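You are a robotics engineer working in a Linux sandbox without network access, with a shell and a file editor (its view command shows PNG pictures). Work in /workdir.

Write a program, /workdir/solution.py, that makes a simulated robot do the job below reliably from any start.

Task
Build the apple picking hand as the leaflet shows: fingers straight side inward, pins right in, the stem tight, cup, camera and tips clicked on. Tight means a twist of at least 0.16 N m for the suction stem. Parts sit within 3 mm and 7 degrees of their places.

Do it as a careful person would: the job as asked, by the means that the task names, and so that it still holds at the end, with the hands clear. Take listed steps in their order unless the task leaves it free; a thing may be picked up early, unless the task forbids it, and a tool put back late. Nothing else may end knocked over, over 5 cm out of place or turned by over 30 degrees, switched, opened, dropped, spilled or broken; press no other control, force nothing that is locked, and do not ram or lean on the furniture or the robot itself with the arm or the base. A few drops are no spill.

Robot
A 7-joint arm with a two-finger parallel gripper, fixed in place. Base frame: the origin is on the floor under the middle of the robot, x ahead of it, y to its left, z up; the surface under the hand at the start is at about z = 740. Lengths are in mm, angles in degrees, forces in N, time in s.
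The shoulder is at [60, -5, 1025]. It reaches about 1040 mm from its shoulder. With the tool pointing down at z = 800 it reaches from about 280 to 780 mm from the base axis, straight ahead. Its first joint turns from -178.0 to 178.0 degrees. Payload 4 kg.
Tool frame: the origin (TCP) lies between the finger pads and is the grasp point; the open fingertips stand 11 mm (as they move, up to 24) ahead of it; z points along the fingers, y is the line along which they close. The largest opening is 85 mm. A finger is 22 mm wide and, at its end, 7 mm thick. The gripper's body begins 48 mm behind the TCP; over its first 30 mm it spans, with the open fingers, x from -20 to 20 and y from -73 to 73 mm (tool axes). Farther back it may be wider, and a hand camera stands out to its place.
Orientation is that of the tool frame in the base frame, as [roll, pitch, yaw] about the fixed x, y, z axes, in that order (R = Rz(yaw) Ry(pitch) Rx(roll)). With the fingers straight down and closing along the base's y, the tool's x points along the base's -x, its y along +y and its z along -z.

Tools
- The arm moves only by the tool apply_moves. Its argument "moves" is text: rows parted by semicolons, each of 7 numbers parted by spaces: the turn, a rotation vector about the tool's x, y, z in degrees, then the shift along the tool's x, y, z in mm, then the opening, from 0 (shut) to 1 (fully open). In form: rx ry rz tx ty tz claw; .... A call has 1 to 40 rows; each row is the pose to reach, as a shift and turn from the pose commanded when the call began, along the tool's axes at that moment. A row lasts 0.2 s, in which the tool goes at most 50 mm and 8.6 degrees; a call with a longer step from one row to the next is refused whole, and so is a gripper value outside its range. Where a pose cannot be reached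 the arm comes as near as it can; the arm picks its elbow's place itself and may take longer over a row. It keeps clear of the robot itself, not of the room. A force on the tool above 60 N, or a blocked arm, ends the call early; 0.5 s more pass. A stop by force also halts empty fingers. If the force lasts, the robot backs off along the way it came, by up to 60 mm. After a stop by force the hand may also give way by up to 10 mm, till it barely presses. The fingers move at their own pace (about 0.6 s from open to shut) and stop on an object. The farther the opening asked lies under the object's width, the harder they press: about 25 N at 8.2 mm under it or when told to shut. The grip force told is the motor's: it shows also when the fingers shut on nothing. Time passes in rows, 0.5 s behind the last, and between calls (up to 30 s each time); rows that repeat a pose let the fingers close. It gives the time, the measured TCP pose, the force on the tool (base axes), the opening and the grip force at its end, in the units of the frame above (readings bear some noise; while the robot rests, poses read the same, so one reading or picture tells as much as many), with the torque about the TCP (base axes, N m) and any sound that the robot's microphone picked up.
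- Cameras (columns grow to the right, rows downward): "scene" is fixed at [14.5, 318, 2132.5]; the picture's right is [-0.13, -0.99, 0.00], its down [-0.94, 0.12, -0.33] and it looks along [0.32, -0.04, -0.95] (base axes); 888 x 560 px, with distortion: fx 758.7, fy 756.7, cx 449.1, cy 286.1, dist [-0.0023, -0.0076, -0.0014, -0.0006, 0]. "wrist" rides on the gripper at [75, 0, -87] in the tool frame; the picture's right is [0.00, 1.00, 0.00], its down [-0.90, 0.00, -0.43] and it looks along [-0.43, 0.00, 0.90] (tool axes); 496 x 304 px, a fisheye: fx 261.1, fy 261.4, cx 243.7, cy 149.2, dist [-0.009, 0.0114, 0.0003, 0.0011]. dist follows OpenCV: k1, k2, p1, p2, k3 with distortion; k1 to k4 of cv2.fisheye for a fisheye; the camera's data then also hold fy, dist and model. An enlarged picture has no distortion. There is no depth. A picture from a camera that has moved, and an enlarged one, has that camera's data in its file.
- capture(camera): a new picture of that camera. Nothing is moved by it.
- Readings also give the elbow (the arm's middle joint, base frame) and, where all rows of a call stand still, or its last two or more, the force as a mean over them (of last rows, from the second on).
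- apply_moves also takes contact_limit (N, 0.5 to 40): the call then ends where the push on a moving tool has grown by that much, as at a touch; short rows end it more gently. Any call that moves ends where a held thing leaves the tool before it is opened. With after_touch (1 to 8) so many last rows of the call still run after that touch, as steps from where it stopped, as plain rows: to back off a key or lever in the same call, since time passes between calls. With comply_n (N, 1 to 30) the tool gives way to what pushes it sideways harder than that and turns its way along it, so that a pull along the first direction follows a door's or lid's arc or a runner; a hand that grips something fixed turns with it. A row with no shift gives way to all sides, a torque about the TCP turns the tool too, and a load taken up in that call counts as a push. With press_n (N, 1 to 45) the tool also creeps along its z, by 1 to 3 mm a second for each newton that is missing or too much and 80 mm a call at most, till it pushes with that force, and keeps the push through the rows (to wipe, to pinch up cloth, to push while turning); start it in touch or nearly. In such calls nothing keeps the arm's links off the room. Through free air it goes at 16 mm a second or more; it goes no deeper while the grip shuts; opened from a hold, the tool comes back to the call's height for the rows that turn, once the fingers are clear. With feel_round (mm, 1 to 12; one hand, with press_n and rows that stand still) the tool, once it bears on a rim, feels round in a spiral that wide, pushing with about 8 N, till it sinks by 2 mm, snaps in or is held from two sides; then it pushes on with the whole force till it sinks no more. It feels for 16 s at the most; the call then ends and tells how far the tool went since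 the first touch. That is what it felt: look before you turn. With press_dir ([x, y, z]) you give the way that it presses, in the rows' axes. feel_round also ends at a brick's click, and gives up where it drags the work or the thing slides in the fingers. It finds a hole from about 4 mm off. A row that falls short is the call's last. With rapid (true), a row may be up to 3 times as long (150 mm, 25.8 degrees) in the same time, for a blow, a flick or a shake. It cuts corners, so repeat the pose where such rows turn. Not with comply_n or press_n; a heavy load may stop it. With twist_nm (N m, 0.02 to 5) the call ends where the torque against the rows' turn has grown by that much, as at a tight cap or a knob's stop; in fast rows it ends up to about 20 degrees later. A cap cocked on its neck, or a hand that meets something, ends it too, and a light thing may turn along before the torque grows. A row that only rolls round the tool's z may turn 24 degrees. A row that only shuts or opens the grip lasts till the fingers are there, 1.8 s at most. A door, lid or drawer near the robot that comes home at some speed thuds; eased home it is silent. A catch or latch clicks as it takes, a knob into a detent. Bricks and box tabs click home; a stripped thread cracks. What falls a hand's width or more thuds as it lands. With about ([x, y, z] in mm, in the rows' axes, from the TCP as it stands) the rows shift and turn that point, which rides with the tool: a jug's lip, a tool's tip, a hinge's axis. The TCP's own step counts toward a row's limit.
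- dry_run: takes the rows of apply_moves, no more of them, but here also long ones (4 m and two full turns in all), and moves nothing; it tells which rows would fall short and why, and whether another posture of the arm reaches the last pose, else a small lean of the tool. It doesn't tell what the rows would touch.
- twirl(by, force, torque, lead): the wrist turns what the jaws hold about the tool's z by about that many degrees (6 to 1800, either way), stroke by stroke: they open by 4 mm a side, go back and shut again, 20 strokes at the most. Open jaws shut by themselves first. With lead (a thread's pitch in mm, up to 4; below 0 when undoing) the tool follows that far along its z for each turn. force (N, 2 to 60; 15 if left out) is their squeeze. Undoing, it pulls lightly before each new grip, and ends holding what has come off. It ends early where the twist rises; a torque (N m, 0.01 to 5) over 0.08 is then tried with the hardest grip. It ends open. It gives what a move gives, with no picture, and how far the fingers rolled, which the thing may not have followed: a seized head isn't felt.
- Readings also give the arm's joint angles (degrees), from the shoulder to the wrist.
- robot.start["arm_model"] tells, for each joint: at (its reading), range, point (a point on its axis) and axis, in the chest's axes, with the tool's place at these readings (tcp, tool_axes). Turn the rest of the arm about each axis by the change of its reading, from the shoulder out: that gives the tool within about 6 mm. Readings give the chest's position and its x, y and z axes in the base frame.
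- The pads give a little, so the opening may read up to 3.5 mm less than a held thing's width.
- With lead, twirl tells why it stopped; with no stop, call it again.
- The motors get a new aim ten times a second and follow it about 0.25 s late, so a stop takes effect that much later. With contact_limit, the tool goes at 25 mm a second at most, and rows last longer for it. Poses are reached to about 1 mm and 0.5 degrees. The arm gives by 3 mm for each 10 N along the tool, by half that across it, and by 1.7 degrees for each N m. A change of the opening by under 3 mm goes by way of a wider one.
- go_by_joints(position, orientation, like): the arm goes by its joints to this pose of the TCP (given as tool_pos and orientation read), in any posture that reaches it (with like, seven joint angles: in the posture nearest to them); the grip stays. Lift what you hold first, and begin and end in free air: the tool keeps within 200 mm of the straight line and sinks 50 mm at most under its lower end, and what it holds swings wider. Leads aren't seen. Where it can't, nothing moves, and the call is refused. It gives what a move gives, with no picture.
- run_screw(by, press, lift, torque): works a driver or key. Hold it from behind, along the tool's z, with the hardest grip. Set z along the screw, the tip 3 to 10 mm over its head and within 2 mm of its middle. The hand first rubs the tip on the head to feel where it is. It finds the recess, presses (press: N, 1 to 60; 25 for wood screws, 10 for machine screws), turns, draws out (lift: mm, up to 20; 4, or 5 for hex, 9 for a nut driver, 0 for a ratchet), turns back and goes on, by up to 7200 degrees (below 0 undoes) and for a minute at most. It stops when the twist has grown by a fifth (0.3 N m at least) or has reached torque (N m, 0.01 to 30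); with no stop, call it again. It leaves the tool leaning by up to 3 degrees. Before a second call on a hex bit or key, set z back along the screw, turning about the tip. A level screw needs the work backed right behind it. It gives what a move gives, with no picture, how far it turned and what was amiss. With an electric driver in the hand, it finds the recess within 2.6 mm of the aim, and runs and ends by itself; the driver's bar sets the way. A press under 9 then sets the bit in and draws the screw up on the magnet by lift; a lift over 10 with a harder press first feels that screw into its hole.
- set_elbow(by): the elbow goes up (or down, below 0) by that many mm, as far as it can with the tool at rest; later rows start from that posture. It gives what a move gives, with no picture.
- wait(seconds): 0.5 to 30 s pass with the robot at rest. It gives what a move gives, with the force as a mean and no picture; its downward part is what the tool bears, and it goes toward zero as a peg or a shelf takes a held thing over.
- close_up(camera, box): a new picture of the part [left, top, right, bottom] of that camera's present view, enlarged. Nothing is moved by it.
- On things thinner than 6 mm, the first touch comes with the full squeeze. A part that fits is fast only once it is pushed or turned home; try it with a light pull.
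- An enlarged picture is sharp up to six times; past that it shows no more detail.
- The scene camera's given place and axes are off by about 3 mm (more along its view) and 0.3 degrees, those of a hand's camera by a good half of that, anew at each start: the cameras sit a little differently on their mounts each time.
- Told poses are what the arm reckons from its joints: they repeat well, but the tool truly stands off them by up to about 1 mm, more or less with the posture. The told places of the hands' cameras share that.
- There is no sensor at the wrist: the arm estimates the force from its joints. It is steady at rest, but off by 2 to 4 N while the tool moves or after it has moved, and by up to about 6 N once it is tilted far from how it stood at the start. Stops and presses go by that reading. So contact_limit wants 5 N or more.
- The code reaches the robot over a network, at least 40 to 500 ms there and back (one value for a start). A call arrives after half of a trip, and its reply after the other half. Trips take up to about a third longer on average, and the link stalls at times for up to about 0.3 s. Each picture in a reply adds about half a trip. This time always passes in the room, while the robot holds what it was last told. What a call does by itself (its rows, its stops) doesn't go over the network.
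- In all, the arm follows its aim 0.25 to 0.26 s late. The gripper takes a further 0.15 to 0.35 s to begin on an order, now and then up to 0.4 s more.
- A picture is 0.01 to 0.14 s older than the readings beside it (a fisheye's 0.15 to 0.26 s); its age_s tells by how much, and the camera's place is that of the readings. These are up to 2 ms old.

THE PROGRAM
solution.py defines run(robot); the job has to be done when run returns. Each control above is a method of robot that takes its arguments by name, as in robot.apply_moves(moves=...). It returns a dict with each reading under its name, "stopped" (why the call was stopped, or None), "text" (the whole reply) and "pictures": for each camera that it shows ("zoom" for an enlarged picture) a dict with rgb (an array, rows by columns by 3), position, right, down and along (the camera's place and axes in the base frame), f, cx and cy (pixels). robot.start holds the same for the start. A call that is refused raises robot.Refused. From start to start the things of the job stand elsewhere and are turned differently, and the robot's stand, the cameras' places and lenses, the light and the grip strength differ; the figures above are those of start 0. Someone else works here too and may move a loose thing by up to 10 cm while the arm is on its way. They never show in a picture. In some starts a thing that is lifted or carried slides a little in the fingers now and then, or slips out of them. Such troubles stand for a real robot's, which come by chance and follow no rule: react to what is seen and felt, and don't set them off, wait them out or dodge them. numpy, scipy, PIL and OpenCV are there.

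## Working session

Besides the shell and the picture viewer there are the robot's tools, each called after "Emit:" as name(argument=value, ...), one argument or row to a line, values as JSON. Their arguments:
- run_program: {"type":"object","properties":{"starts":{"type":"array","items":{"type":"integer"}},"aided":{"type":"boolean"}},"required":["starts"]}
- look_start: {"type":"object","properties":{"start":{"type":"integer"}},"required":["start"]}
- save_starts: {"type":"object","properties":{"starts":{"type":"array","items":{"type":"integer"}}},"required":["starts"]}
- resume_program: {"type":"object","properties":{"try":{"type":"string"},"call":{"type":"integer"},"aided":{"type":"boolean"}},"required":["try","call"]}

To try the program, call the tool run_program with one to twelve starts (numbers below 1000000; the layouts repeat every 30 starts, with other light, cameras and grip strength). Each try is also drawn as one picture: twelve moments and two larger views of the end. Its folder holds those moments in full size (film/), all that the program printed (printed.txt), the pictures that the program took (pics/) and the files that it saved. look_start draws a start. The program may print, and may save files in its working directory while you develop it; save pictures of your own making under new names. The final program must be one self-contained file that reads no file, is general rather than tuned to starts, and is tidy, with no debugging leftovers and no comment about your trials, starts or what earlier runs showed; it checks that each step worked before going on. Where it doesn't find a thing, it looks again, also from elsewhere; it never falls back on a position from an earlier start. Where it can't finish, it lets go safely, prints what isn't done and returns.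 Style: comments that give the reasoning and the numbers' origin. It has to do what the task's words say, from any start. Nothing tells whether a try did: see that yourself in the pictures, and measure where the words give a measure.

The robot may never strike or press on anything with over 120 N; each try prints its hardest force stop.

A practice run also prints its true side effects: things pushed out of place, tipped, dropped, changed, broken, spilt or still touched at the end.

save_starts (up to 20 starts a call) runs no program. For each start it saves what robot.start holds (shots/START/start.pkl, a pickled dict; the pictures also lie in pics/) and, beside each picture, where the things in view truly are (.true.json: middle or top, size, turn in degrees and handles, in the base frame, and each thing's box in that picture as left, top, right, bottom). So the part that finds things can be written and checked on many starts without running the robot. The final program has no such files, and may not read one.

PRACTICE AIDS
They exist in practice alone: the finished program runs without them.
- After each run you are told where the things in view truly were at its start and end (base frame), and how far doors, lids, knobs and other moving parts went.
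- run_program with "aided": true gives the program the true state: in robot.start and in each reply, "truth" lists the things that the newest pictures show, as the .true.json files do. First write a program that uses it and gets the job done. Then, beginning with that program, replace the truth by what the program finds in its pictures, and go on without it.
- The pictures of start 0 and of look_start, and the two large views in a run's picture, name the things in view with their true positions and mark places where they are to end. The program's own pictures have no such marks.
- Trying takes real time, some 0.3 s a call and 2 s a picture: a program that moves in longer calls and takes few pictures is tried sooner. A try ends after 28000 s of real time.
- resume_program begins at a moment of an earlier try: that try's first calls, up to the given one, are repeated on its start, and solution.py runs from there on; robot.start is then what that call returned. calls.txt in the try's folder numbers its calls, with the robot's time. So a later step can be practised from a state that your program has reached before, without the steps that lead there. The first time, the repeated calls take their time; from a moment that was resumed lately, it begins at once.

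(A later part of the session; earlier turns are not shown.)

View /workdir/pics/m.png

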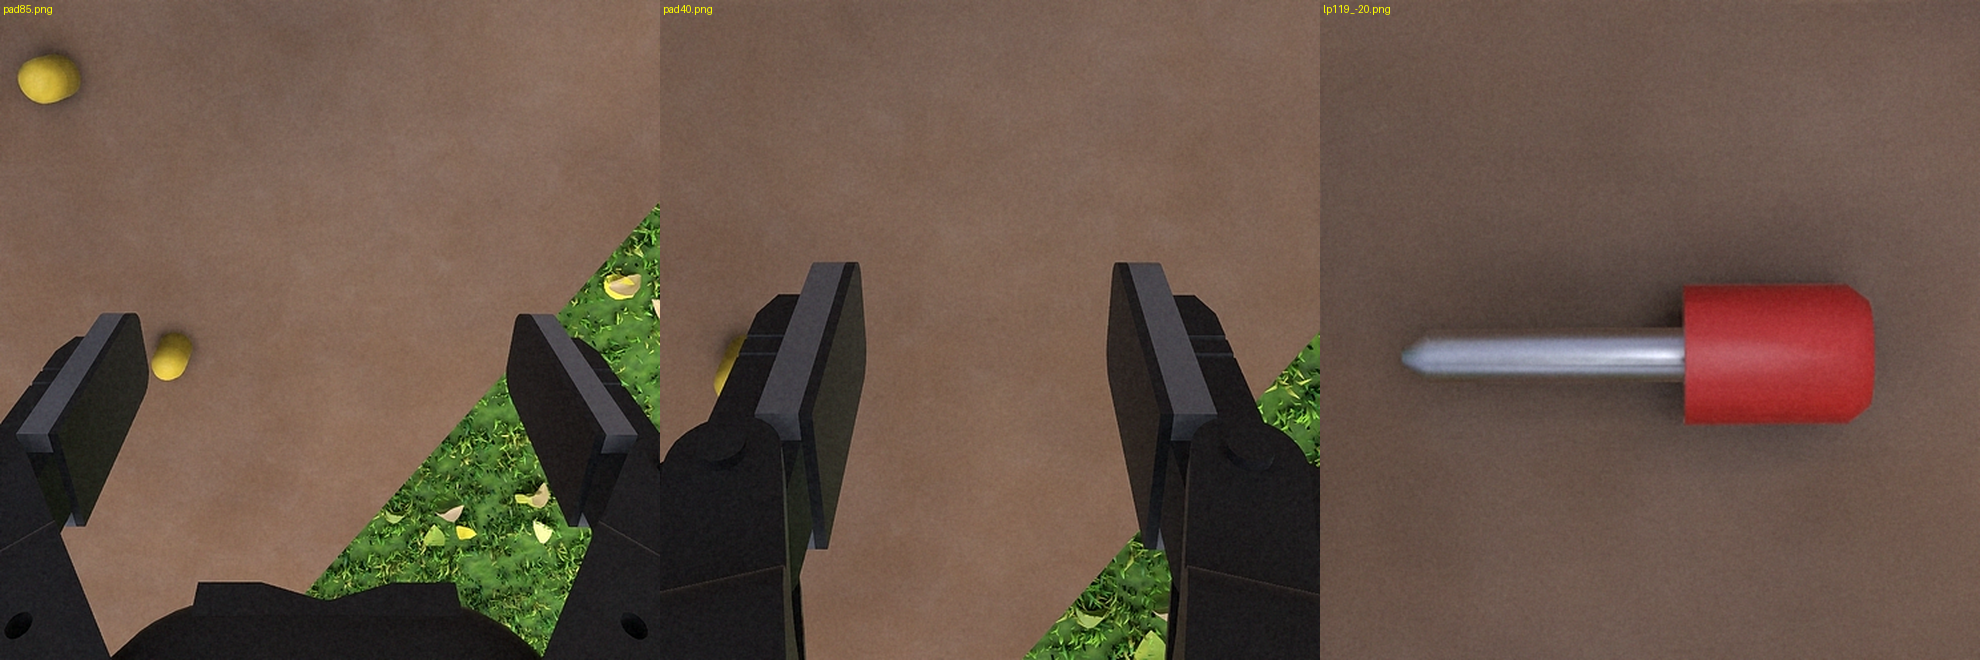

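```bash
cd /workdir && ls -la . dev dev/src runs && cat dev/src/10_geom.py
```

```text
.:
total 40
drwxr-xr-x  7 agent agent 4096 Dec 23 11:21 .
drwxr-xr-x 22 root  root  4096 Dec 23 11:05 ..
drwxr-xr-x  3 agent agent 4096 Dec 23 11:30 dev
drwxr-xr-x  2 agent agent 4096 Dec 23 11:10 pics
drwxr-xr-x  8 agent agent 4096 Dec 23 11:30 runs
drwxr-xr-x 17 agent agent 4096 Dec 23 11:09 shots
-rw-r--r--  1 agent agent 5705 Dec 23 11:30 solution.py
drwxr-xr-x  3 agent agent 4096 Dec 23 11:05 start0

dev:
total 48
drwxr-xr-x 3 agent agent 4096 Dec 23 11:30 .
drwxr-xr-x 7 agent agent 4096 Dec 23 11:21 ..
-rw-r--r-- 1 agent agent 5209 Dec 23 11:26 base.py
-rw-r--r-- 1 agent agent  204 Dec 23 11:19 cal0.pkl
-rw-r--r-- 1 agent agent 1220 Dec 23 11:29 col.py
-rw-r--r-- 1 agent agent 3606 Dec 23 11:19 dimfit.py
-rw-r--r-- 1 agent agent 3856 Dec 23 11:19 f1.py
-rw-r--r-- 1 agent agent 3587 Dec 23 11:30 f2.py
-rw-r--r-- 1 agent agent  589 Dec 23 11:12 mont.py
-rw-r--r-- 1 agent agent 1425 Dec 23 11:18 rect.py
drwxr-xr-x 2 agent agent 4096 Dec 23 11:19 src

dev/src:
total 16
drwxr-xr-x 2 agent agent 4096 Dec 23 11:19 .
drwxr-xr-x 3 agent agent 4096 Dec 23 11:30 ..
-rw-r--r-- 1 agent agent 5934 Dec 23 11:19 10_geom.py

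runs:
total 32
drwxr-xr-x 8 agent agent 4096 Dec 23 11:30 .
drwxr-xr-x 7 agent agent 4096 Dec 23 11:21 ..
drwxr-xr-x 4 agent agent 4096 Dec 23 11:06 001_start0
drwxr-xr-x 4 agent agent 4096 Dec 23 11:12 003_start0
drwxr-xr-x 4 agent agent 4096 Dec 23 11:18 004_start0
drwxr-xr-x 4 agent agent 4096 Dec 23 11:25 005_start0
drwxr-xr-x 4 agent agent 4096 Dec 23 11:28 006_start0
drwxr-xr-x 4 agent agent 4096 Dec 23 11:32 007_start0
import itertools

import cv2
import numpy as np
from scipy.spatial import ConvexHull
from scipy.spatial.transform import Rotation

# --------------------------------------------------------------------------------------
# Geometry. Poses are 4 x 4 matrices; lengths are in mm and angles in degrees.
# --------------------------------------------------------------------------------------
X, Y, Z = np.eye(3)


def unit(v):
    return v / (np.linalg.norm(v, axis=-1, keepdims=True) + 1e-12)


def wrap(angle):
    return (angle + 180.0) % 360.0 - 180.0


def heading(v):
    return np.degrees(np.arctan2(v[1], v[0]))


def angle_between(a, b):
    return np.degrees(np.arccos(np.clip(unit(a) @ unit(b), -1, 1)))


def shift(v):
    pose = np.eye(4)
    pose[:3, 3] = v
    return pose


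def turn(rotvec):
    pose = np.eye(4)
    pose[:3, :3] = cv2.Rodrigues(np.radians(np.asarray(rotvec, float)))[0]
    return pose


def turn_of(pose):
    return Rotation.from_matrix(pose[:3, :3]).as_rotvec(degrees=True)


def turn_about(point, rotvec):
    return shift(point) @ turn(rotvec) @ shift(-np.asarray(point))


def turn_onto(a, b):
    """The shortest turn that takes direction a to direction b."""
    return unit(np.cross(a, b)) * angle_between(a, b)


def frame(y, z, origin):
    pose = shift(origin)
    pose[:3, :3] = np.c_[np.cross(y, z), y, z]
    return pose


def inverse(pose):
    back = np.eye(4)
    back[:3, :3] = pose[:3, :3].T
    back[:3, 3] = -pose[:3, :3].T @ pose[:3, 3]
    return back


def place(pose, points):
    return np.asarray(points, float) @ pose[:3, :3].T + pose[:3, 3]


def blend(a, b, t):
    """The pose a share t of the way from a to b."""
    pose = a @ turn(t * turn_of(inverse(a) @ b))
    pose[:3, 3] = (1 - t) * a[:3, 3] + t * b[:3, 3]
    return pose


def box(x, y, z):
    """Corners of a box; each side is a (low, high) pair or a half width."""
    spans = [(-s, s) if np.isscalar(s) else s for s in (x, y, z)]
    return np.array(list(itertools.product(*spans)), float)


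def ring(radius, z, sides=36):
    a = np.arange(sides) * 2 * np.pi / sides
    return np.c_[radius * np.cos(a), radius * np.sin(a), np.full(sides, z)]


def lathe(*profile, sides=36):
    """Corners of a convex turned solid, from (radius, z) pairs."""
    return np.vstack([ring(radius, z, sides) for radius, z in profile])


class Shape:
    """A body made of convex solids: it tells its outline, what it hides and how near it is.

    marks are closed lines on flat faces (points, face normal), such as the rim of a hole.
    The solids in plain hide and obstruct like the others, but their edges aren't looked for.
    """

    def __init__(self, solids, marks=(), plain=(), spacing=1.2):
        self.solids = [np.asarray(s, float) for s in (*solids, *plain)]
        self.corners = np.vstack(self.solids + [points for points, _ in marks])
        self.middle = (self.corners.min(0) + self.corners.max(0)) / 2
        self.radius = np.linalg.norm(self.corners - self.middle, axis=1).max()
        planes, edges, first = [], [], 0
        for k, solid in enumerate(self.solids):
            hull = ConvexHull(solid)
            planes.append(np.unique(np.round(hull.equations, 5), axis=0))
            normals = hull.equations[:, :3]
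            for a, around in enumerate(hull.neighbors if k < len(solids) else ()):
                for corner, b in enumerate(around):
                    if a < b and normals[a] @ normals[b] < 0.99999:
                        ends = np.delete(hull.simplices[a], corner) + first
                        edges.append((*ends, normals[a], normals[b], normals[a] @ normals[b] < 0.5))
            first += len(solid)
        for points, normal in marks:
            count = len(points)
            edges += [(first + i, first + (i + 1) % count, normal, normal, True) for i in range(count)]
            first += count
        self.planes = np.vstack(planes)
        self.first_plane = np.cumsum([0] + [len(p) for p in planes[:-1]])
        samples = []
        for i, j, one, other, sharp in edges:
            count = max(1, round(np.linalg.norm(self.corners[j] - self.corners[i]) / spacing))
            samples += [(i, j, (k + 0.5) / count, sharp, *one, *other) for k in range(count)]
        samples = np.reshape(samples, (-1, 10))
        self.ends, self.share = samples[:, :2].astype(int), samples[:, 2:3]
        start, end = self.corners[self.ends.T]
        self.points, self.tangents = start + self.share * (end - start), unit(end - start)
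        self.sharp, self.faces = samples[:, 3] > 0, samples[:, 4:].reshape(-1, 2, 3)

    def distance(self, points):
        """How far points are from the body (never more than the true distance; below 0 inside)."""
        heights = points @ self.planes[:, :3].T + self.planes[:, 3]
        return np.maximum.reduceat(heights, self.first_plane, axis=1).min(axis=1)

    def hides(self, points, eye, grow=-0.08):
        """Whether the sight line from each point to the eye runs through one of the solids."""
        heights = points @ self.planes[:, :3].T + self.planes[:, 3] - grow
        rates = (eye - points) @ self.planes[:, :3].T
        rates[np.abs(rates) < 1e-9] = 1e-9
        crossing = -heights / rates
        enter = np.maximum.reduceat(np.where(rates < 0, crossing, 0), self.first_plane, axis=1)
        leave = np.minimum.reduceat(np.where(rates > 0, crossing, 1), self.first_plane, axis=1)
        return (np.maximum(enter, 0) < np.minimum(leave, 1)).any(axis=1)

    def outline(self, eye):
        """Points and tangents of the edges seen from eye, and which of them bound the body."""
        facing = np.einsum('nkj,nj->nk', self.faces, unit(eye - self.points))
        rim = (facing > 0).sum(axis=1) == 1
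        pick = np.flatnonzero(rim | (self.sharp & (facing > 0.1).all(axis=1)))
        pick = pick[~self.hides(self.points[pick], eye)]
        return self.points[pick], self.tangents[pick], rim[pick]
```

```bash
cd /workdir && cat dev/dimfit.py dev/base.py && cat dev/f2.py && cat dev/col.py
```

```text
import pickle
exec(open('/workdir/dev/src/10_geom.py').read())
from rect import save
from scipy.optimize import least_squares
class V:
    def __init__(s,fn):
        c=pickle.load(open(fn,'rb')); s.c=c; s.rgb=c['rgb']; s.f=c['f']; s.pp=np.array([c['cx'],c['cy']])
        s.T=shift(c['position']); s.T[:3,:3]=Rotation.from_matrix(np.c_[c['right'],c['down'],c['along']]).as_matrix()
        s.im=cv2.GaussianBlur(s.rgb.astype(np.float32),(0,0),0.9)
    def pose(s,k): return s.T@shift(k[:3])@turn(k[3:6])
    def proj(s,P,k):
        q=place(inverse(s.pose(k)),P); return s.pp+s.f*(1+k[6]/100)*q[:,:2]/q[:,2:]
def match(v,uv,n,L):
    s=np.arange(-L-1,L+1.01,0.5); m=(uv[:,None]+s[None,:,None]*n[:,None]).astype(np.float32)
    t=np.c_[-n[:,1],n[:,0]].astype(np.float32)
    pr=sum(cv2.remap(v.im,m[...,0]+o*t[:,:1],m[...,1]+o*t[:,1:],cv2.INTER_CUBIC,borderMode=cv2.BORDER_REPLICATE) for o in(-1.5,0,1.5))/3
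    g=np.linalg.norm(pr[:,2:]-pr[:,:-2],axis=2); s=s[1:-1]
    pk=(g[:,1:-1]>g[:,:-2])&(g[:,1:-1]>=g[:,2:])
    sc=np.where(pk,np.minimum(g[:,1:-1],25)*np.exp(-.5*(s[1:-1]/L)**2),0)
    j=sc.argmax(1)+1; r=np.arange(len(uv)); a,b,c=g[r,j-1],g[r,j],g[r,j+1]
    off=s[j]+0.25*(a-c)/(a-2*b+c-1e-6)
    return off,(sc.max(1)>3.5)
def dimfit(views,build,par,cal=np.zeros(7),calib=False,Ls=(10,7,5,3,2,2),fix=(),jit=0.0,show=None,calsig=(2,2,2,.2,.2,.2,0.3),cols=4):
    names=list(par); x0=np.array([par[n] for n in names],float); nd=len(x0)
    x=np.r_[x0,cal,np.zeros(3*len(views))]; xp=x.copy()
    sig=np.r_[[1e-3 if n in fix else 5 for n in names],calsig if calib else [1e-4]*7,[jit+1e-4]*(3*len(views))]
    def geo(x):
        T,so,ma,pl=build(**dict(zip(names,x[:nd]))); return T,so,ma,pl
    def corners(x):
        T,so,ma,pl=geo(x); return place(T,np.vstack(list(so)+list(pl)+[p for p,_ in ma]))
    for L in Ls:
        T,so,ma,pl=geo(x); sh=Shape(so,ma,pl); M=[]; k=x[nd:nd+7]
        for vi,v in enumerate(views):
            eye=place(inverse(T),v.pose(k)[:3,3])
            fa=np.einsum('nkj,nj->nk',sh.faces,unit(eye-sh.points))
            pick=np.flatnonzero(((fa>0).sum(1)==1)|(sh.sharp&(fa>.1).all(1))); pick=pick[~sh.hides(sh.points[pick],eye)]
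            j=x[nd+7+3*vi:][:3]
            uv=v.proj(place(T,sh.points[pick])+j,k); t=unit(v.proj(place(T,sh.points[pick]+.1*sh.tangents[pick])+j,k)-uv); n=np.c_[t[:,1],-t[:,0]]
            off,ok=match(v,uv,n,L); ins=(uv>3).all(1)&(uv<np.array(v.rgb.shape[1::-1])-4).all(1); ok&=ins
            M.append((sh.ends[pick][ok],sh.share[pick][ok],(uv+off[:,None]*n)[ok],n[ok],uv[ins]))
        def res(x):
            C=corners(x); out=[]
            for vi,(v,(e,s,m,n,_)) in enumerate(zip(views,M)):
                P=C[e[:,0]]*(1-s)+C[e[:,1]]*s+x[nd+7+3*vi:][:3]
                out.append(((v.proj(P,x[nd:nd+7])-m)*n).sum(1))
            return np.concatenate(out)
        r=res(x); J=np.stack([(res(x+1e-3*e)-r)/1e-3 for e in np.eye(len(x))],1); d=np.zeros(len(x))
        for it in range(15):
            w=1/(1+((r+J@d)/(max(L/5,.4)))**2)
            d=np.linalg.solve(J.T@(J*w[:,None])+np.diag(10/sig**2),-J.T@(w*r)-10*(x-xp)/sig**2)
        x=x+d
    r=res(x)
    print('n',len(r),'mad',np.median(abs(r)).round(2),{n:round(float(a),2) for n,a in zip(names,x)},'cal',x[nd:nd+7].round(3))
    if jit: print(x[nd+7:].reshape(-1,3).round(2).tolist())
    ims=[]
    for v,m in zip(views,M):
        im=v.rgb.copy()
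        for p in m[4]: im[int(round(p[1])),int(round(p[0]))]=(0,255,0)
        ims.append(im)
    return dict(zip(names,x[:nd])),x[nd:nd+7],ims
def load(run,*ns): return [V(f'/workdir/runs/{run}/{n}.pkl') for n in ns]
import numpy as np, pickle, json
from scipy.spatial.transform import Rotation as Rot
from PIL import Image
def Rz(a): return Rot.from_euler('z',a,degrees=True).as_matrix()
def Ry(a): return Rot.from_euler('y',a,degrees=True).as_matrix()
def Rx(a): return Rot.from_euler('x',a,degrees=True).as_matrix()
DOWN=np.diag([-1.,1,-1])
class Arm:
    def __init__(s,robot):
        s.r=robot; s.take(robot.start); s.claw=min(1,robot.start['grip_width']/85); s.n=0
    def take(s,r):
        s.last=r; s.p=np.array(r['tool_pos']); s.R=Rot.from_euler('xyz',r['orientation'],degrees=True).as_matrix(); return r
    def rows(s,p,R,step=40,astep=8,hold=0):
        d=s.R.T@(np.array(p)-s.p); w=Rot.from_matrix(s.R.T@R).as_rotvec(degrees=True)
        n=max(1,int(np.ceil(max(np.linalg.norm(d)/step,np.linalg.norm(w)/astep))))
        return [np.r_[w*k/n,d*k/n,s.claw] for k in list(range(1,n+1))+[n]*hold]
    def send(s,rows,**k):
        return s.take(s.r.apply_moves(moves=';'.join(' '.join('%.3f'%x for x in r) for r in rows),**k))
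    def go(s,p,R=None,step=40,astep=8,hold=0,**k):
        R=s.R if R is None else R
        r=s.send(s.rows(p,R,step,astep,hold),**k)
        print('go t%.0f'%r['time_s'],np.round(p,1),'err',np.round(s.p-p,2),np.round(Rot.from_matrix(s.R@R.T).as_rotvec(degrees=True),2),r['joint angles'],r['ft_force'],r['stopped'])
        return r
    def zoom(s,name,box):
        r=s.r.close_up(camera='wrist',box=box); p=r['pictures']['zoom']
        d=dict(p); d['tp']=s.p; d['tR']=s.R; d['q']=s.last['joint angles']
        pickle.dump(d,open(name+'.pkl','wb')); Image.fromarray(p['rgb']).save(name+'.png')
        return p
CAM=np.array([75,0,-87.]); ALONG=np.array([-0.43,0,0.9]); ALONG/=np.linalg.norm(ALONG)
def view(a,name,T,yaw,tilt,dist,half=60):
    R=Rz(yaw)@Ry(-tilt)@DOWN
    p=np.array(T)-R@(CAM+ALONG*dist)
    a.go(p,R,hold=2)
    a.zoom(name,[244-half*1.63,149-half,244+half*1.63,149+half])
S=np.array([60,0,1024.7]);L1,L2,L3=420.8,314.4,309.5
def ik(p,R,sw=0):
    W=np.array(p)-L3*R[:,2]-S; d=np.linalg.norm(W); u=W/d
    d=min(d,L1+L2-0.5)
    up=np.array([0,0,1.])-u[2]*u; up/=np.linalg.norm(up)
    up=Rot.from_rotvec(u*np.radians(sw)).apply(up)
    a=(L1**2-L2**2+d*d)/(2*d); E=u*a+up*np.sqrt(L1**2-a*a)
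    q1=np.degrees(np.arctan2(E[1],E[0])); q2=np.degrees(np.arccos(E[2]/L1))
    A=Rz(q1)@Ry(q2); f=A.T@(u*d-E)/L2
    q3=-np.degrees(np.arctan2(f[1],f[0])); q4=np.degrees(np.arccos(f[2]))
    B=(A@Rz(-q3)@Ry(q4)).T@R@Rz(180)
    a,b,c=Rot.from_matrix(B).as_euler('ZYZ',degrees=True)
    return [q1,q2,q3,q4,-a,b,-c]
def jgo(a,p,R):
    for sw in (0,20,-20,35,-35,50,-50):
        q=ik(p,R,sw)
        if abs(q[6])<165: break
    try:
        r=a.take(a.r.go_by_joints(position=[float(x) for x in p],orientation=[float(x) for x in Rot.from_matrix(R).as_euler('xyz',degrees=True)],like=[float(x) for x in q]))
    except a.r.Refused as e:
        print('refused',p,e); return False
    print('jgo t%.0f'%r['time_s'],np.round(p,1),'err',np.round(a.p-p,2),np.round(Rot.from_matrix(a.R@R.T).as_rotvec(degrees=True),2),np.round(q),r['joint angles'],r['stopped'])
    return True
def view(a,name,T,yaw,tilt,dist,half=60):
    R=Rz(yaw)@Ry(-tilt)@DOWN
    p=np.array(T)-R@(CAM+ALONG*dist)
    hi=p.copy(); hi[2]=max(p[2],930)
    if a.p[2]<925: a.go([a.p[0],a.p[1],930])
    if not jgo(a,hi,R): return
    a.go(p,R,hold=2)
    a.zoom(name,[244-half,149-half,244+half,149+half])
def say(a,tag):
    r=a.last; extra={k:v for k,v in r.items() if k not in('text','time_s','tool_pos','orientation','ft_force','moment','grip_width','finger_force','joint angles','elbow','chest position','chest axes','pictures','truth',"joints allow a turn about the tool's z of") and v is not None and not k.startswith('stopped in')}; extra={k[:5]:(v[:60] if isinstance(v,str) and k=='stopped' else v) for k,v in extra.items()}
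    print(tag,'t',r['time_s'],r['tool_pos'],r['orientation'],'F',r['ft_force'],'M',r['moment'],'w',r['grip_width'],r['finger_force'],extra)
def mv(a,p,R=None,step=40,hold=0,**k):
    return a.send(a.rows(p,a.R if R is None else R,step,8,hold),**k)
def grip(a,w):
    a.claw=max(0,w/85); a.send([np.r_[np.zeros(6),a.claw]]*2)
def fly(a,p,R,z=950):
    mv(a,[a.p[0],a.p[1],z])
    def th(R,p): return (np.degrees(np.arctan2(R[1,0],R[0,0])-np.arctan2(p[1],p[0]-60))+180)%360-180
    if abs(th(R,p)-th(a.R,a.p))>140: mv(a,a.p,Rz((th(R,p)-th(a.R,a.p))/2)@a.R)
    mv(a,[p[0],p[1],z],R); mv(a,p,R,20,1)
def truth(a,name,near=None):
    t=[x for x in a.r.capture(camera='wrist')['truth'] if x['name']==name]
    if near is not None: t.sort(key=lambda x:np.linalg.norm(np.array(x['centre'][:2])-near[:2]))
    print('   truth',[(x['centre'],x['yaw'],x['tilt'],x['foot_top_z']) for x in t[:1]]); return t[0] if t else None
def hand(a,n): a.zoom(n,[244-75,190-75,244+75,190+75])
def pick(a,name,xy,z,R,w,sq=9):
    fly(a,[*xy,z+50],R); grip(a,w+20)
    c=np.array(truth(a,name,np.array(xy))['centre'])+[1.4,-1.2,0]
    mv(a,[c[0],c[1],z+50],R); mv(a,[c[0],c[1],z],R,10,1); grip(a,w-sq); say(a,'gripped '+name)
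    mv(a,a.p+[0,0,30],R,10)
def press(a,n,rows=5,**k):
    a.send([np.r_[np.zeros(6),a.claw]]*rows,press_n=n,**k); say(a,f' press{n} {k}')
PALM=np.array([551.9,309.7,790.7])
from dimfit import *
import json
R4='004_start0'; cal=pickle.load(open('cal0.pkl','rb')); out=[]
def tool(v):
    T=shift(v.c['tp']); T[:3,:3]=v.c['tR']; return T
vs=load(R4,*[f'palmA{y}' for y in (0,90,180,270)],'pinH','fing180')+load('003_start0','palm0','palm90','fing_80','pin_0')
Ms=[inverse(tool(v))@v.T for v in vs]; M=np.mean(Ms,0); print(M.round(4))
M=frame(unit(M[:3,1]*[1,0,1]),unit(M[:3,2]*[1,0,1]),M[:3,3])
for v in vs: v.T=M
def pad(s,w,tip,hx,th,rc,L):
    a=np.radians([0,30,60,90]); o=[(sx*(hx-rc+rc*np.cos(b)),tip-rc+rc*np.sin(b)) for sx in(-1,1) for b in a]+[(hx,tip-L),(-hx,tip-L)]
    return np.array([(x,s*y,z) for x,z in o for y in(w/2,w/2+th)])
def bp(x,y,w,tip,hx,th,rc,L): return shift([x,y,0]),[pad(s,w,tip,hx,th,rc,L) for s in(-1,1)],[],[box(7.5,sorted((s*(w/2+th-.2),s*(w/2+14))),(tip-50,tip-5.5)) for s in (-1,1)]
r=dimfit(vs[6:],bp,dict(x=0,y=0,w=85.2,tip=11,hx=11,th=7,rc=5,L=37.5),cal,Ls=(8,6,4,3,2,2)); out+=r[2][:1]
class VS(V):
    def __init__(s,i):
        c=pickle.load(open(f'../shots/{i}/start.pkl','rb'))['pictures']['scene']
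        K=np.array([[c['f'],0,c['cx']],[0,c['fy'],c['cy']],[0,0,1]]); K2=K.copy(); K2[1,1]=c['f']
        c['rgb']=cv2.undistort(c['rgb'],K,np.array(c['dist']),None,K2); pickle.dump(c,open('/tmp/c.pkl','wb')); V.__init__(s,'/tmp/c.pkl')
def bl(x,y,yaw,w,x0,x1,h): return shift([x,y,740])@turn(Z*yaw),[np.array([(a+t,s*w,b) for a,b in((x0,1),(x1,h)) for s in(-1,1) for t in(0,2)])],[],[]
for i,P in((0,(794,180,-3)),(11,(814,182,5))):
    out+=dimfit([VS(i)],bl,dict(x=P[0],y=P[1],yaw=P[2],w=210,x0=-96,x1=90,h=264),fix=('x','h'),Ls=(14,10,6,4,3,2))[2]
def bh(x,y,yaw,a,h,sa,sb,H): return shift([x,y,739.3])@turn(Z*yaw),[box(a,a,(0,h)),box(sa,sb,(h,H))],[],[]
out+=dimfit(load('003_start0','cup_t35','cam_t35','fil_t35'),bh,dict(x=551,y=-21,yaw=-90,a=25,h=12,sa=10,sb=8,H=24),cal,Ls=(14,10,6,4,3,2))[2][:1]
def bF(x,y,yaw,tx,ty,th,x0,x1,w0,H,x2,x3,w1,sx,rs,HH,sa,sb,sh,a,b):
    so=[box(a,b,(-12,0))]
    for o in(-50,0,50):
        so+=[s+[o,0,0] for s in(box(sa,sb,(0,sh)),box(tx,ty,(sh,th)),np.vstack([box((x0,x1),w0,(th,th))[::2],box((x2,x3),w1,(H,H))[::2]]),lathe((rs,H),(rs,HH-1.5),(rs-1.5,HH))+[sx,0,0])]
    return shift([x,y,751])@turn(Z*yaw),so,[],[]
out+=dimfit(load(R4,'fingT0','fingT45','fing180','fing270'),bF,dict(x=519.5,y=453.9,yaw=-92.3,tx=7,ty=9,th=26,x0=-7.5,x1=19.5,w0=11,H=95,x2=-7,x3=7,w1=8,sx=0,rs=4.5,HH=106,sa=10.5,sb=12.5,sh=16,a=80,b=30),cal,Ls=(4,3,2,2),jit=.3)[2][1:2]
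def held(run,n):
    v=load(run,n)[0]; v.T=M; return [v]
def bpin(x,y,z,p,r,rt,ct,hl,hr,c,c2): return shift([x,y,z])@turn(Y*p)@shift([0,0,-43]),[lathe((rt,0),(r,ct),(r,43-hl)),lathe((hr,43-hl),(hr,43-c),(hr-c2,43))],[],[]
for n,x,z,p in(('b0',0,16,-248),('b50',3,11,-247),('b-50',2,16,-267)):
    out+=dimfit(held('006_start0',n),bpin,dict(x=x,y=0,z=z,p=p,r=2.5,rt=1,ct=3,hl=17,hr=6.5,c=2,c2=1.5),cal,Ls=(20,14,10,6,4,3,2))[2]
def bc(x,y,z,r0,h0,r1,h1,h2,R,H): return shift([x,y,z]),[lathe((r0,0),(r0,h0)),lathe((r0,h0),(r1,h1),(13,h1+4)),lathe((13,h1+4),(r1,h2),(13,h2+4)),lathe((13,h2+4),(R,H))],[],[]
out+=dimfit(load('003_start0','cup_t35'),bc,dict(x=451,y=12,z=739.3,r0=12,h0=11,r1=17,h1=17,h2=24.5,R=20,H=38),cal,fix=('R',))[2]
def bs(x,y,z,r,h1,r2,h2,rs,hs,c): return shift([x,y,z]),[lathe((r,0),(r,h1),(r2,h2)),lathe((rs,h2),(rs,hs-c),(rs-c,hs))],[],[]
out+=dimfit(load('003_start0','stem_t35'),bs,dict(x=477,y=180.4,z=739.3,r=15.3,h1=21,r2=13.3,h2=24,rs=4,hs=36,c=1.5),cal,fix=('z',))[2][:1]
save([cv2.resize(i,(int(400*i.shape[1]/i.shape[0]),400),interpolation=cv2.INTER_AREA)[:,-520:][:,:400] for i in out],5)
import cv2,numpy as np,json,pickle
from rect import save
def masks(rgb):
    h,s,v=cv2.split(cv2.cvtColor(cv2.GaussianBlur(rgb,(0,0),.8).astype(np.float32)/255,cv2.COLOR_RGB2HSV))
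    br=(h>5)&(h<40)&(s>.2)&(s<.65)&(v>.15)
    H,S,V=[np.median(c[br]) for c in (h,s,v)]
    m=dict(yellow=(h>40)&(h<68)&(s>.55)&(v>.15),green=(h>118)&(h<175)&(s>.4)&(v>.05),blue=(h>200)&(h<240)&(s>.55)&(v>.12),
     red=((h>335)|(h<6))&(s>.52)&(v>.15),orange=(h>8)&(h<32)&(s>S+.17)&(v>.25),pale=(s<.22)&(v>V*.75),dark=(v<V*.75)&((h>170)&(h<330)|(s<.2)|(v<V*.3))&(s<.55),wood=(h>H+7)&(h<48)&(s>.25)&(s<.65))
    return m,(H,S,V)
C=dict(wood=(120,90,40),yellow=(255,255,0),green=(0,255,0),blue=(0,0,255),red=(255,0,0),orange=(255,128,0),pale=(255,255,255),dark=(200,0,200))
ims=[]
for i in range(15):
    s=pickle.load(open(f'../shots/{i}/start.pkl','rb'))
    rgb=s['pictures']['scene']['rgb']; m,t=masks(rgb)

    o=np.zeros_like(rgb)
    for k in C: o[m[k]]=C[k]
    B=np.array([x['box'] for x in json.load(open(f'../shots/{i}/pics/000_scene.true.json'))['things'] if x['name']!='leaflet' and 'box' in x]); c=((B[:,:2].min(0)+B[:,2:].max(0))/2).astype(int)
    ims.append(o[max(0,c[1]-140):c[1]+140,max(0,c[0]-250):c[0]+250])
save(ims,3)
```

```bash
cd /workdir && cat solution.py | tail -30; ls runs/007_start0; cat dev/rect.py dev/mont.py; python3 dev/mont.py 4 400 runs/007_start0/{pad85,pad60,pad40,pad20,pad0,lp119_-20,lp119_30,lp170_10,lp70_10,ph70,ph29,ph119}.png
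```

```text
    return a.send(a.rows(p,a.R if R is None else R,step,8,hold),**k)
def grip(a,w):
    a.claw=max(0,w/85); a.send([np.r_[np.zeros(6),a.claw]]*2)
def fly(a,p,R,z=950):
    mv(a,[a.p[0],a.p[1],z])
    def th(R,p): return (np.degrees(np.arctan2(R[1,0],R[0,0])-np.arctan2(p[1],p[0]-60))+180)%360-180
    if abs(th(R,p)-th(a.R,a.p))>140: mv(a,a.p,Rz((th(R,p)-th(a.R,a.p))/2)@a.R)
    mv(a,[p[0],p[1],z],R); mv(a,p,R,20,1)
def truth(a,name,near=None):
    t=[x for x in a.r.capture(camera='wrist')['truth'] if x['name']==name]
    if near is not None: t.sort(key=lambda x:np.linalg.norm(np.array(x['centre'][:2])-near[:2]))
    print('   truth',[(x['centre'],x['yaw'],x['tilt'],x['foot_top_z']) for x in t[:1]]); return t[0] if t else None
def hand(a,n): a.zoom(n,[244-75,190-75,244+75,190+75])
def pick(a,name,xy,z,R,w,sq=9):
    fly(a,[*xy,z+50],R); grip(a,w+20)
    c=np.array(truth(a,name,np.array(xy))['centre'])+[1.4,-1.2,0]
    mv(a,[c[0],c[1],z+50],R); mv(a,[c[0],c[1],z],R,10,1); grip(a,w-sq); say(a,'gripped '+name)
    mv(a,a.p+[0,0,30],R,10)
def press(a,n,rows=5,**k):
    a.send([np.r_[np.zeros(6),a.claw]]*rows,press_n=n,**k); say(a,f' press{n} {k}')
PALM=np.array([551.9,309.7,790.7])
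def run(robot):
    a=Arm(robot); a.claw=1
    mv(a,[a.p[0],a.p[1],930])
    for y,t in ((119,-20),(119,30),(170,10),(70,10)): view(a,f'lp{y}_{t}',[420.5,160.5,746],y,t,175,45)
    for y,t in ((70,20),(29,30),(119,0)): view(a,f'ph{y}',[609,116,765],y,t,230,95)
    jgo(a,np.array([330,330,900]),Rz(120)@DOWN)
    a.zoom('pad85',[244-135,185-100,244+135,185+100])
    for w in (60,40,20,0):
        grip(a,w); print(a.last['grip_width']); h=55+w; a.zoom(f'pad{w}',[244-h,190-h*.8,244+h,190+h*.8])
calls.txt
film
film.png
lp119_-20.pkl
lp119_-20.png
lp119_30.pkl
lp119_30.png
lp170_10.pkl
lp170_10.png
lp70_10.pkl
lp70_10.png
pad0.pkl
pad0.png
pad20.pkl
pad20.png
pad40.pkl
pad40.png
pad60.pkl
pad60.png
pad85.pkl
pad85.png
ph119.pkl
ph119.png
ph29.pkl
ph29.png
ph70.pkl
ph70.png
pics
printed.txt
solution.py
import numpy as np,cv2,pickle
def proj(c,P):
    d=np.asarray(P)-c['position']; z=d@c['along']
    return np.stack([c['cx']+c['f']*(d@c['right'])/z,c['cy']+c['f']*(d@c['down'])/z],-1)
def rect(c,O,U,V,ur,vr,s,grid=10):
    u=np.arange(ur[0],ur[1],1/s); v=np.arange(vr[1],vr[0],-1/s)
    uu,vv=np.meshgrid(u,v)
    m=proj(c,np.array(O)+uu[...,None]*np.array(U)+vv[...,None]*np.array(V)).astype(np.float32)
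    im=cv2.remap(c['rgb'],m[...,0],m[...,1],cv2.INTER_CUBIC)
    im=(255*(im/255.)**0.7).astype(np.uint8)
    o=im.copy()
    for g in np.arange(np.ceil(ur[0]/grid)*grid,ur[1],grid):
        x=int(round((g-ur[0])*s)); cv2.line(o,(x,0),(x,9999),(0,255,255),1)
    for g in np.arange(np.ceil(vr[0]/grid)*grid,vr[1],grid):
        y=int(round((vr[1]-g)*s)); cv2.line(o,(0,y),(9999,y),(0,255,255),1)
    im=cv2.addWeighted(im,.72,o,.28,0)
    for g in np.arange(np.ceil(ur[0]/grid)*grid,ur[1],grid):
        cv2.putText(im,'%d'%g,(int((g-ur[0])*s)-8,10),0,.35,(255,255,0))
    for g in np.arange(np.ceil(vr[0]/grid)*grid,vr[1],grid):
        cv2.putText(im,'%d'%g,(0,int((vr[1]-g)*s)+4),0,.35,(255,255,0))
    return im
def save(ims,cols,fn='/workdir/pics/m.png'):
    h=max(i.shape[0] for i in ims); w=max(i.shape[1] for i in ims)
    W=np.zeros((h*((len(ims)+cols-1)//cols),w*cols,3),np.uint8)
    for k,i in enumerate(ims): W[k//cols*h:k//cols*h+i.shape[0],k%cols*w:k%cols*w+i.shape[1]]=i
    cv2.imwrite(fn,W[...,::-1])
import sys
from PIL import Image, ImageDraw
def mont(files,out,cols=2,w=888):
    ims=[Image.open(f).convert('RGB') for f in files]
    h=max(int(w*i.size[1]/i.size[0]) for i in ims)
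    W=Image.new('RGB',(cols*w,h*((len(ims)+cols-1)//cols)))
    for k,i in enumerate(ims):
        i=i.resize((w,int(w*i.size[1]/i.size[0])),Image.LANCZOS)
        ImageDraw.Draw(i).text((3,3),'/'.join(files[k].split('/')[-3:]),fill=(255,255,0))
        W.paste(i,(k%cols*w,k//cols*h))
    W.save(out)
if __name__=='__main__':
    mont(sys.argv[3:],'/workdir/pics/m.png',int(sys.argv[1]),int(sys.argv[2]))
```

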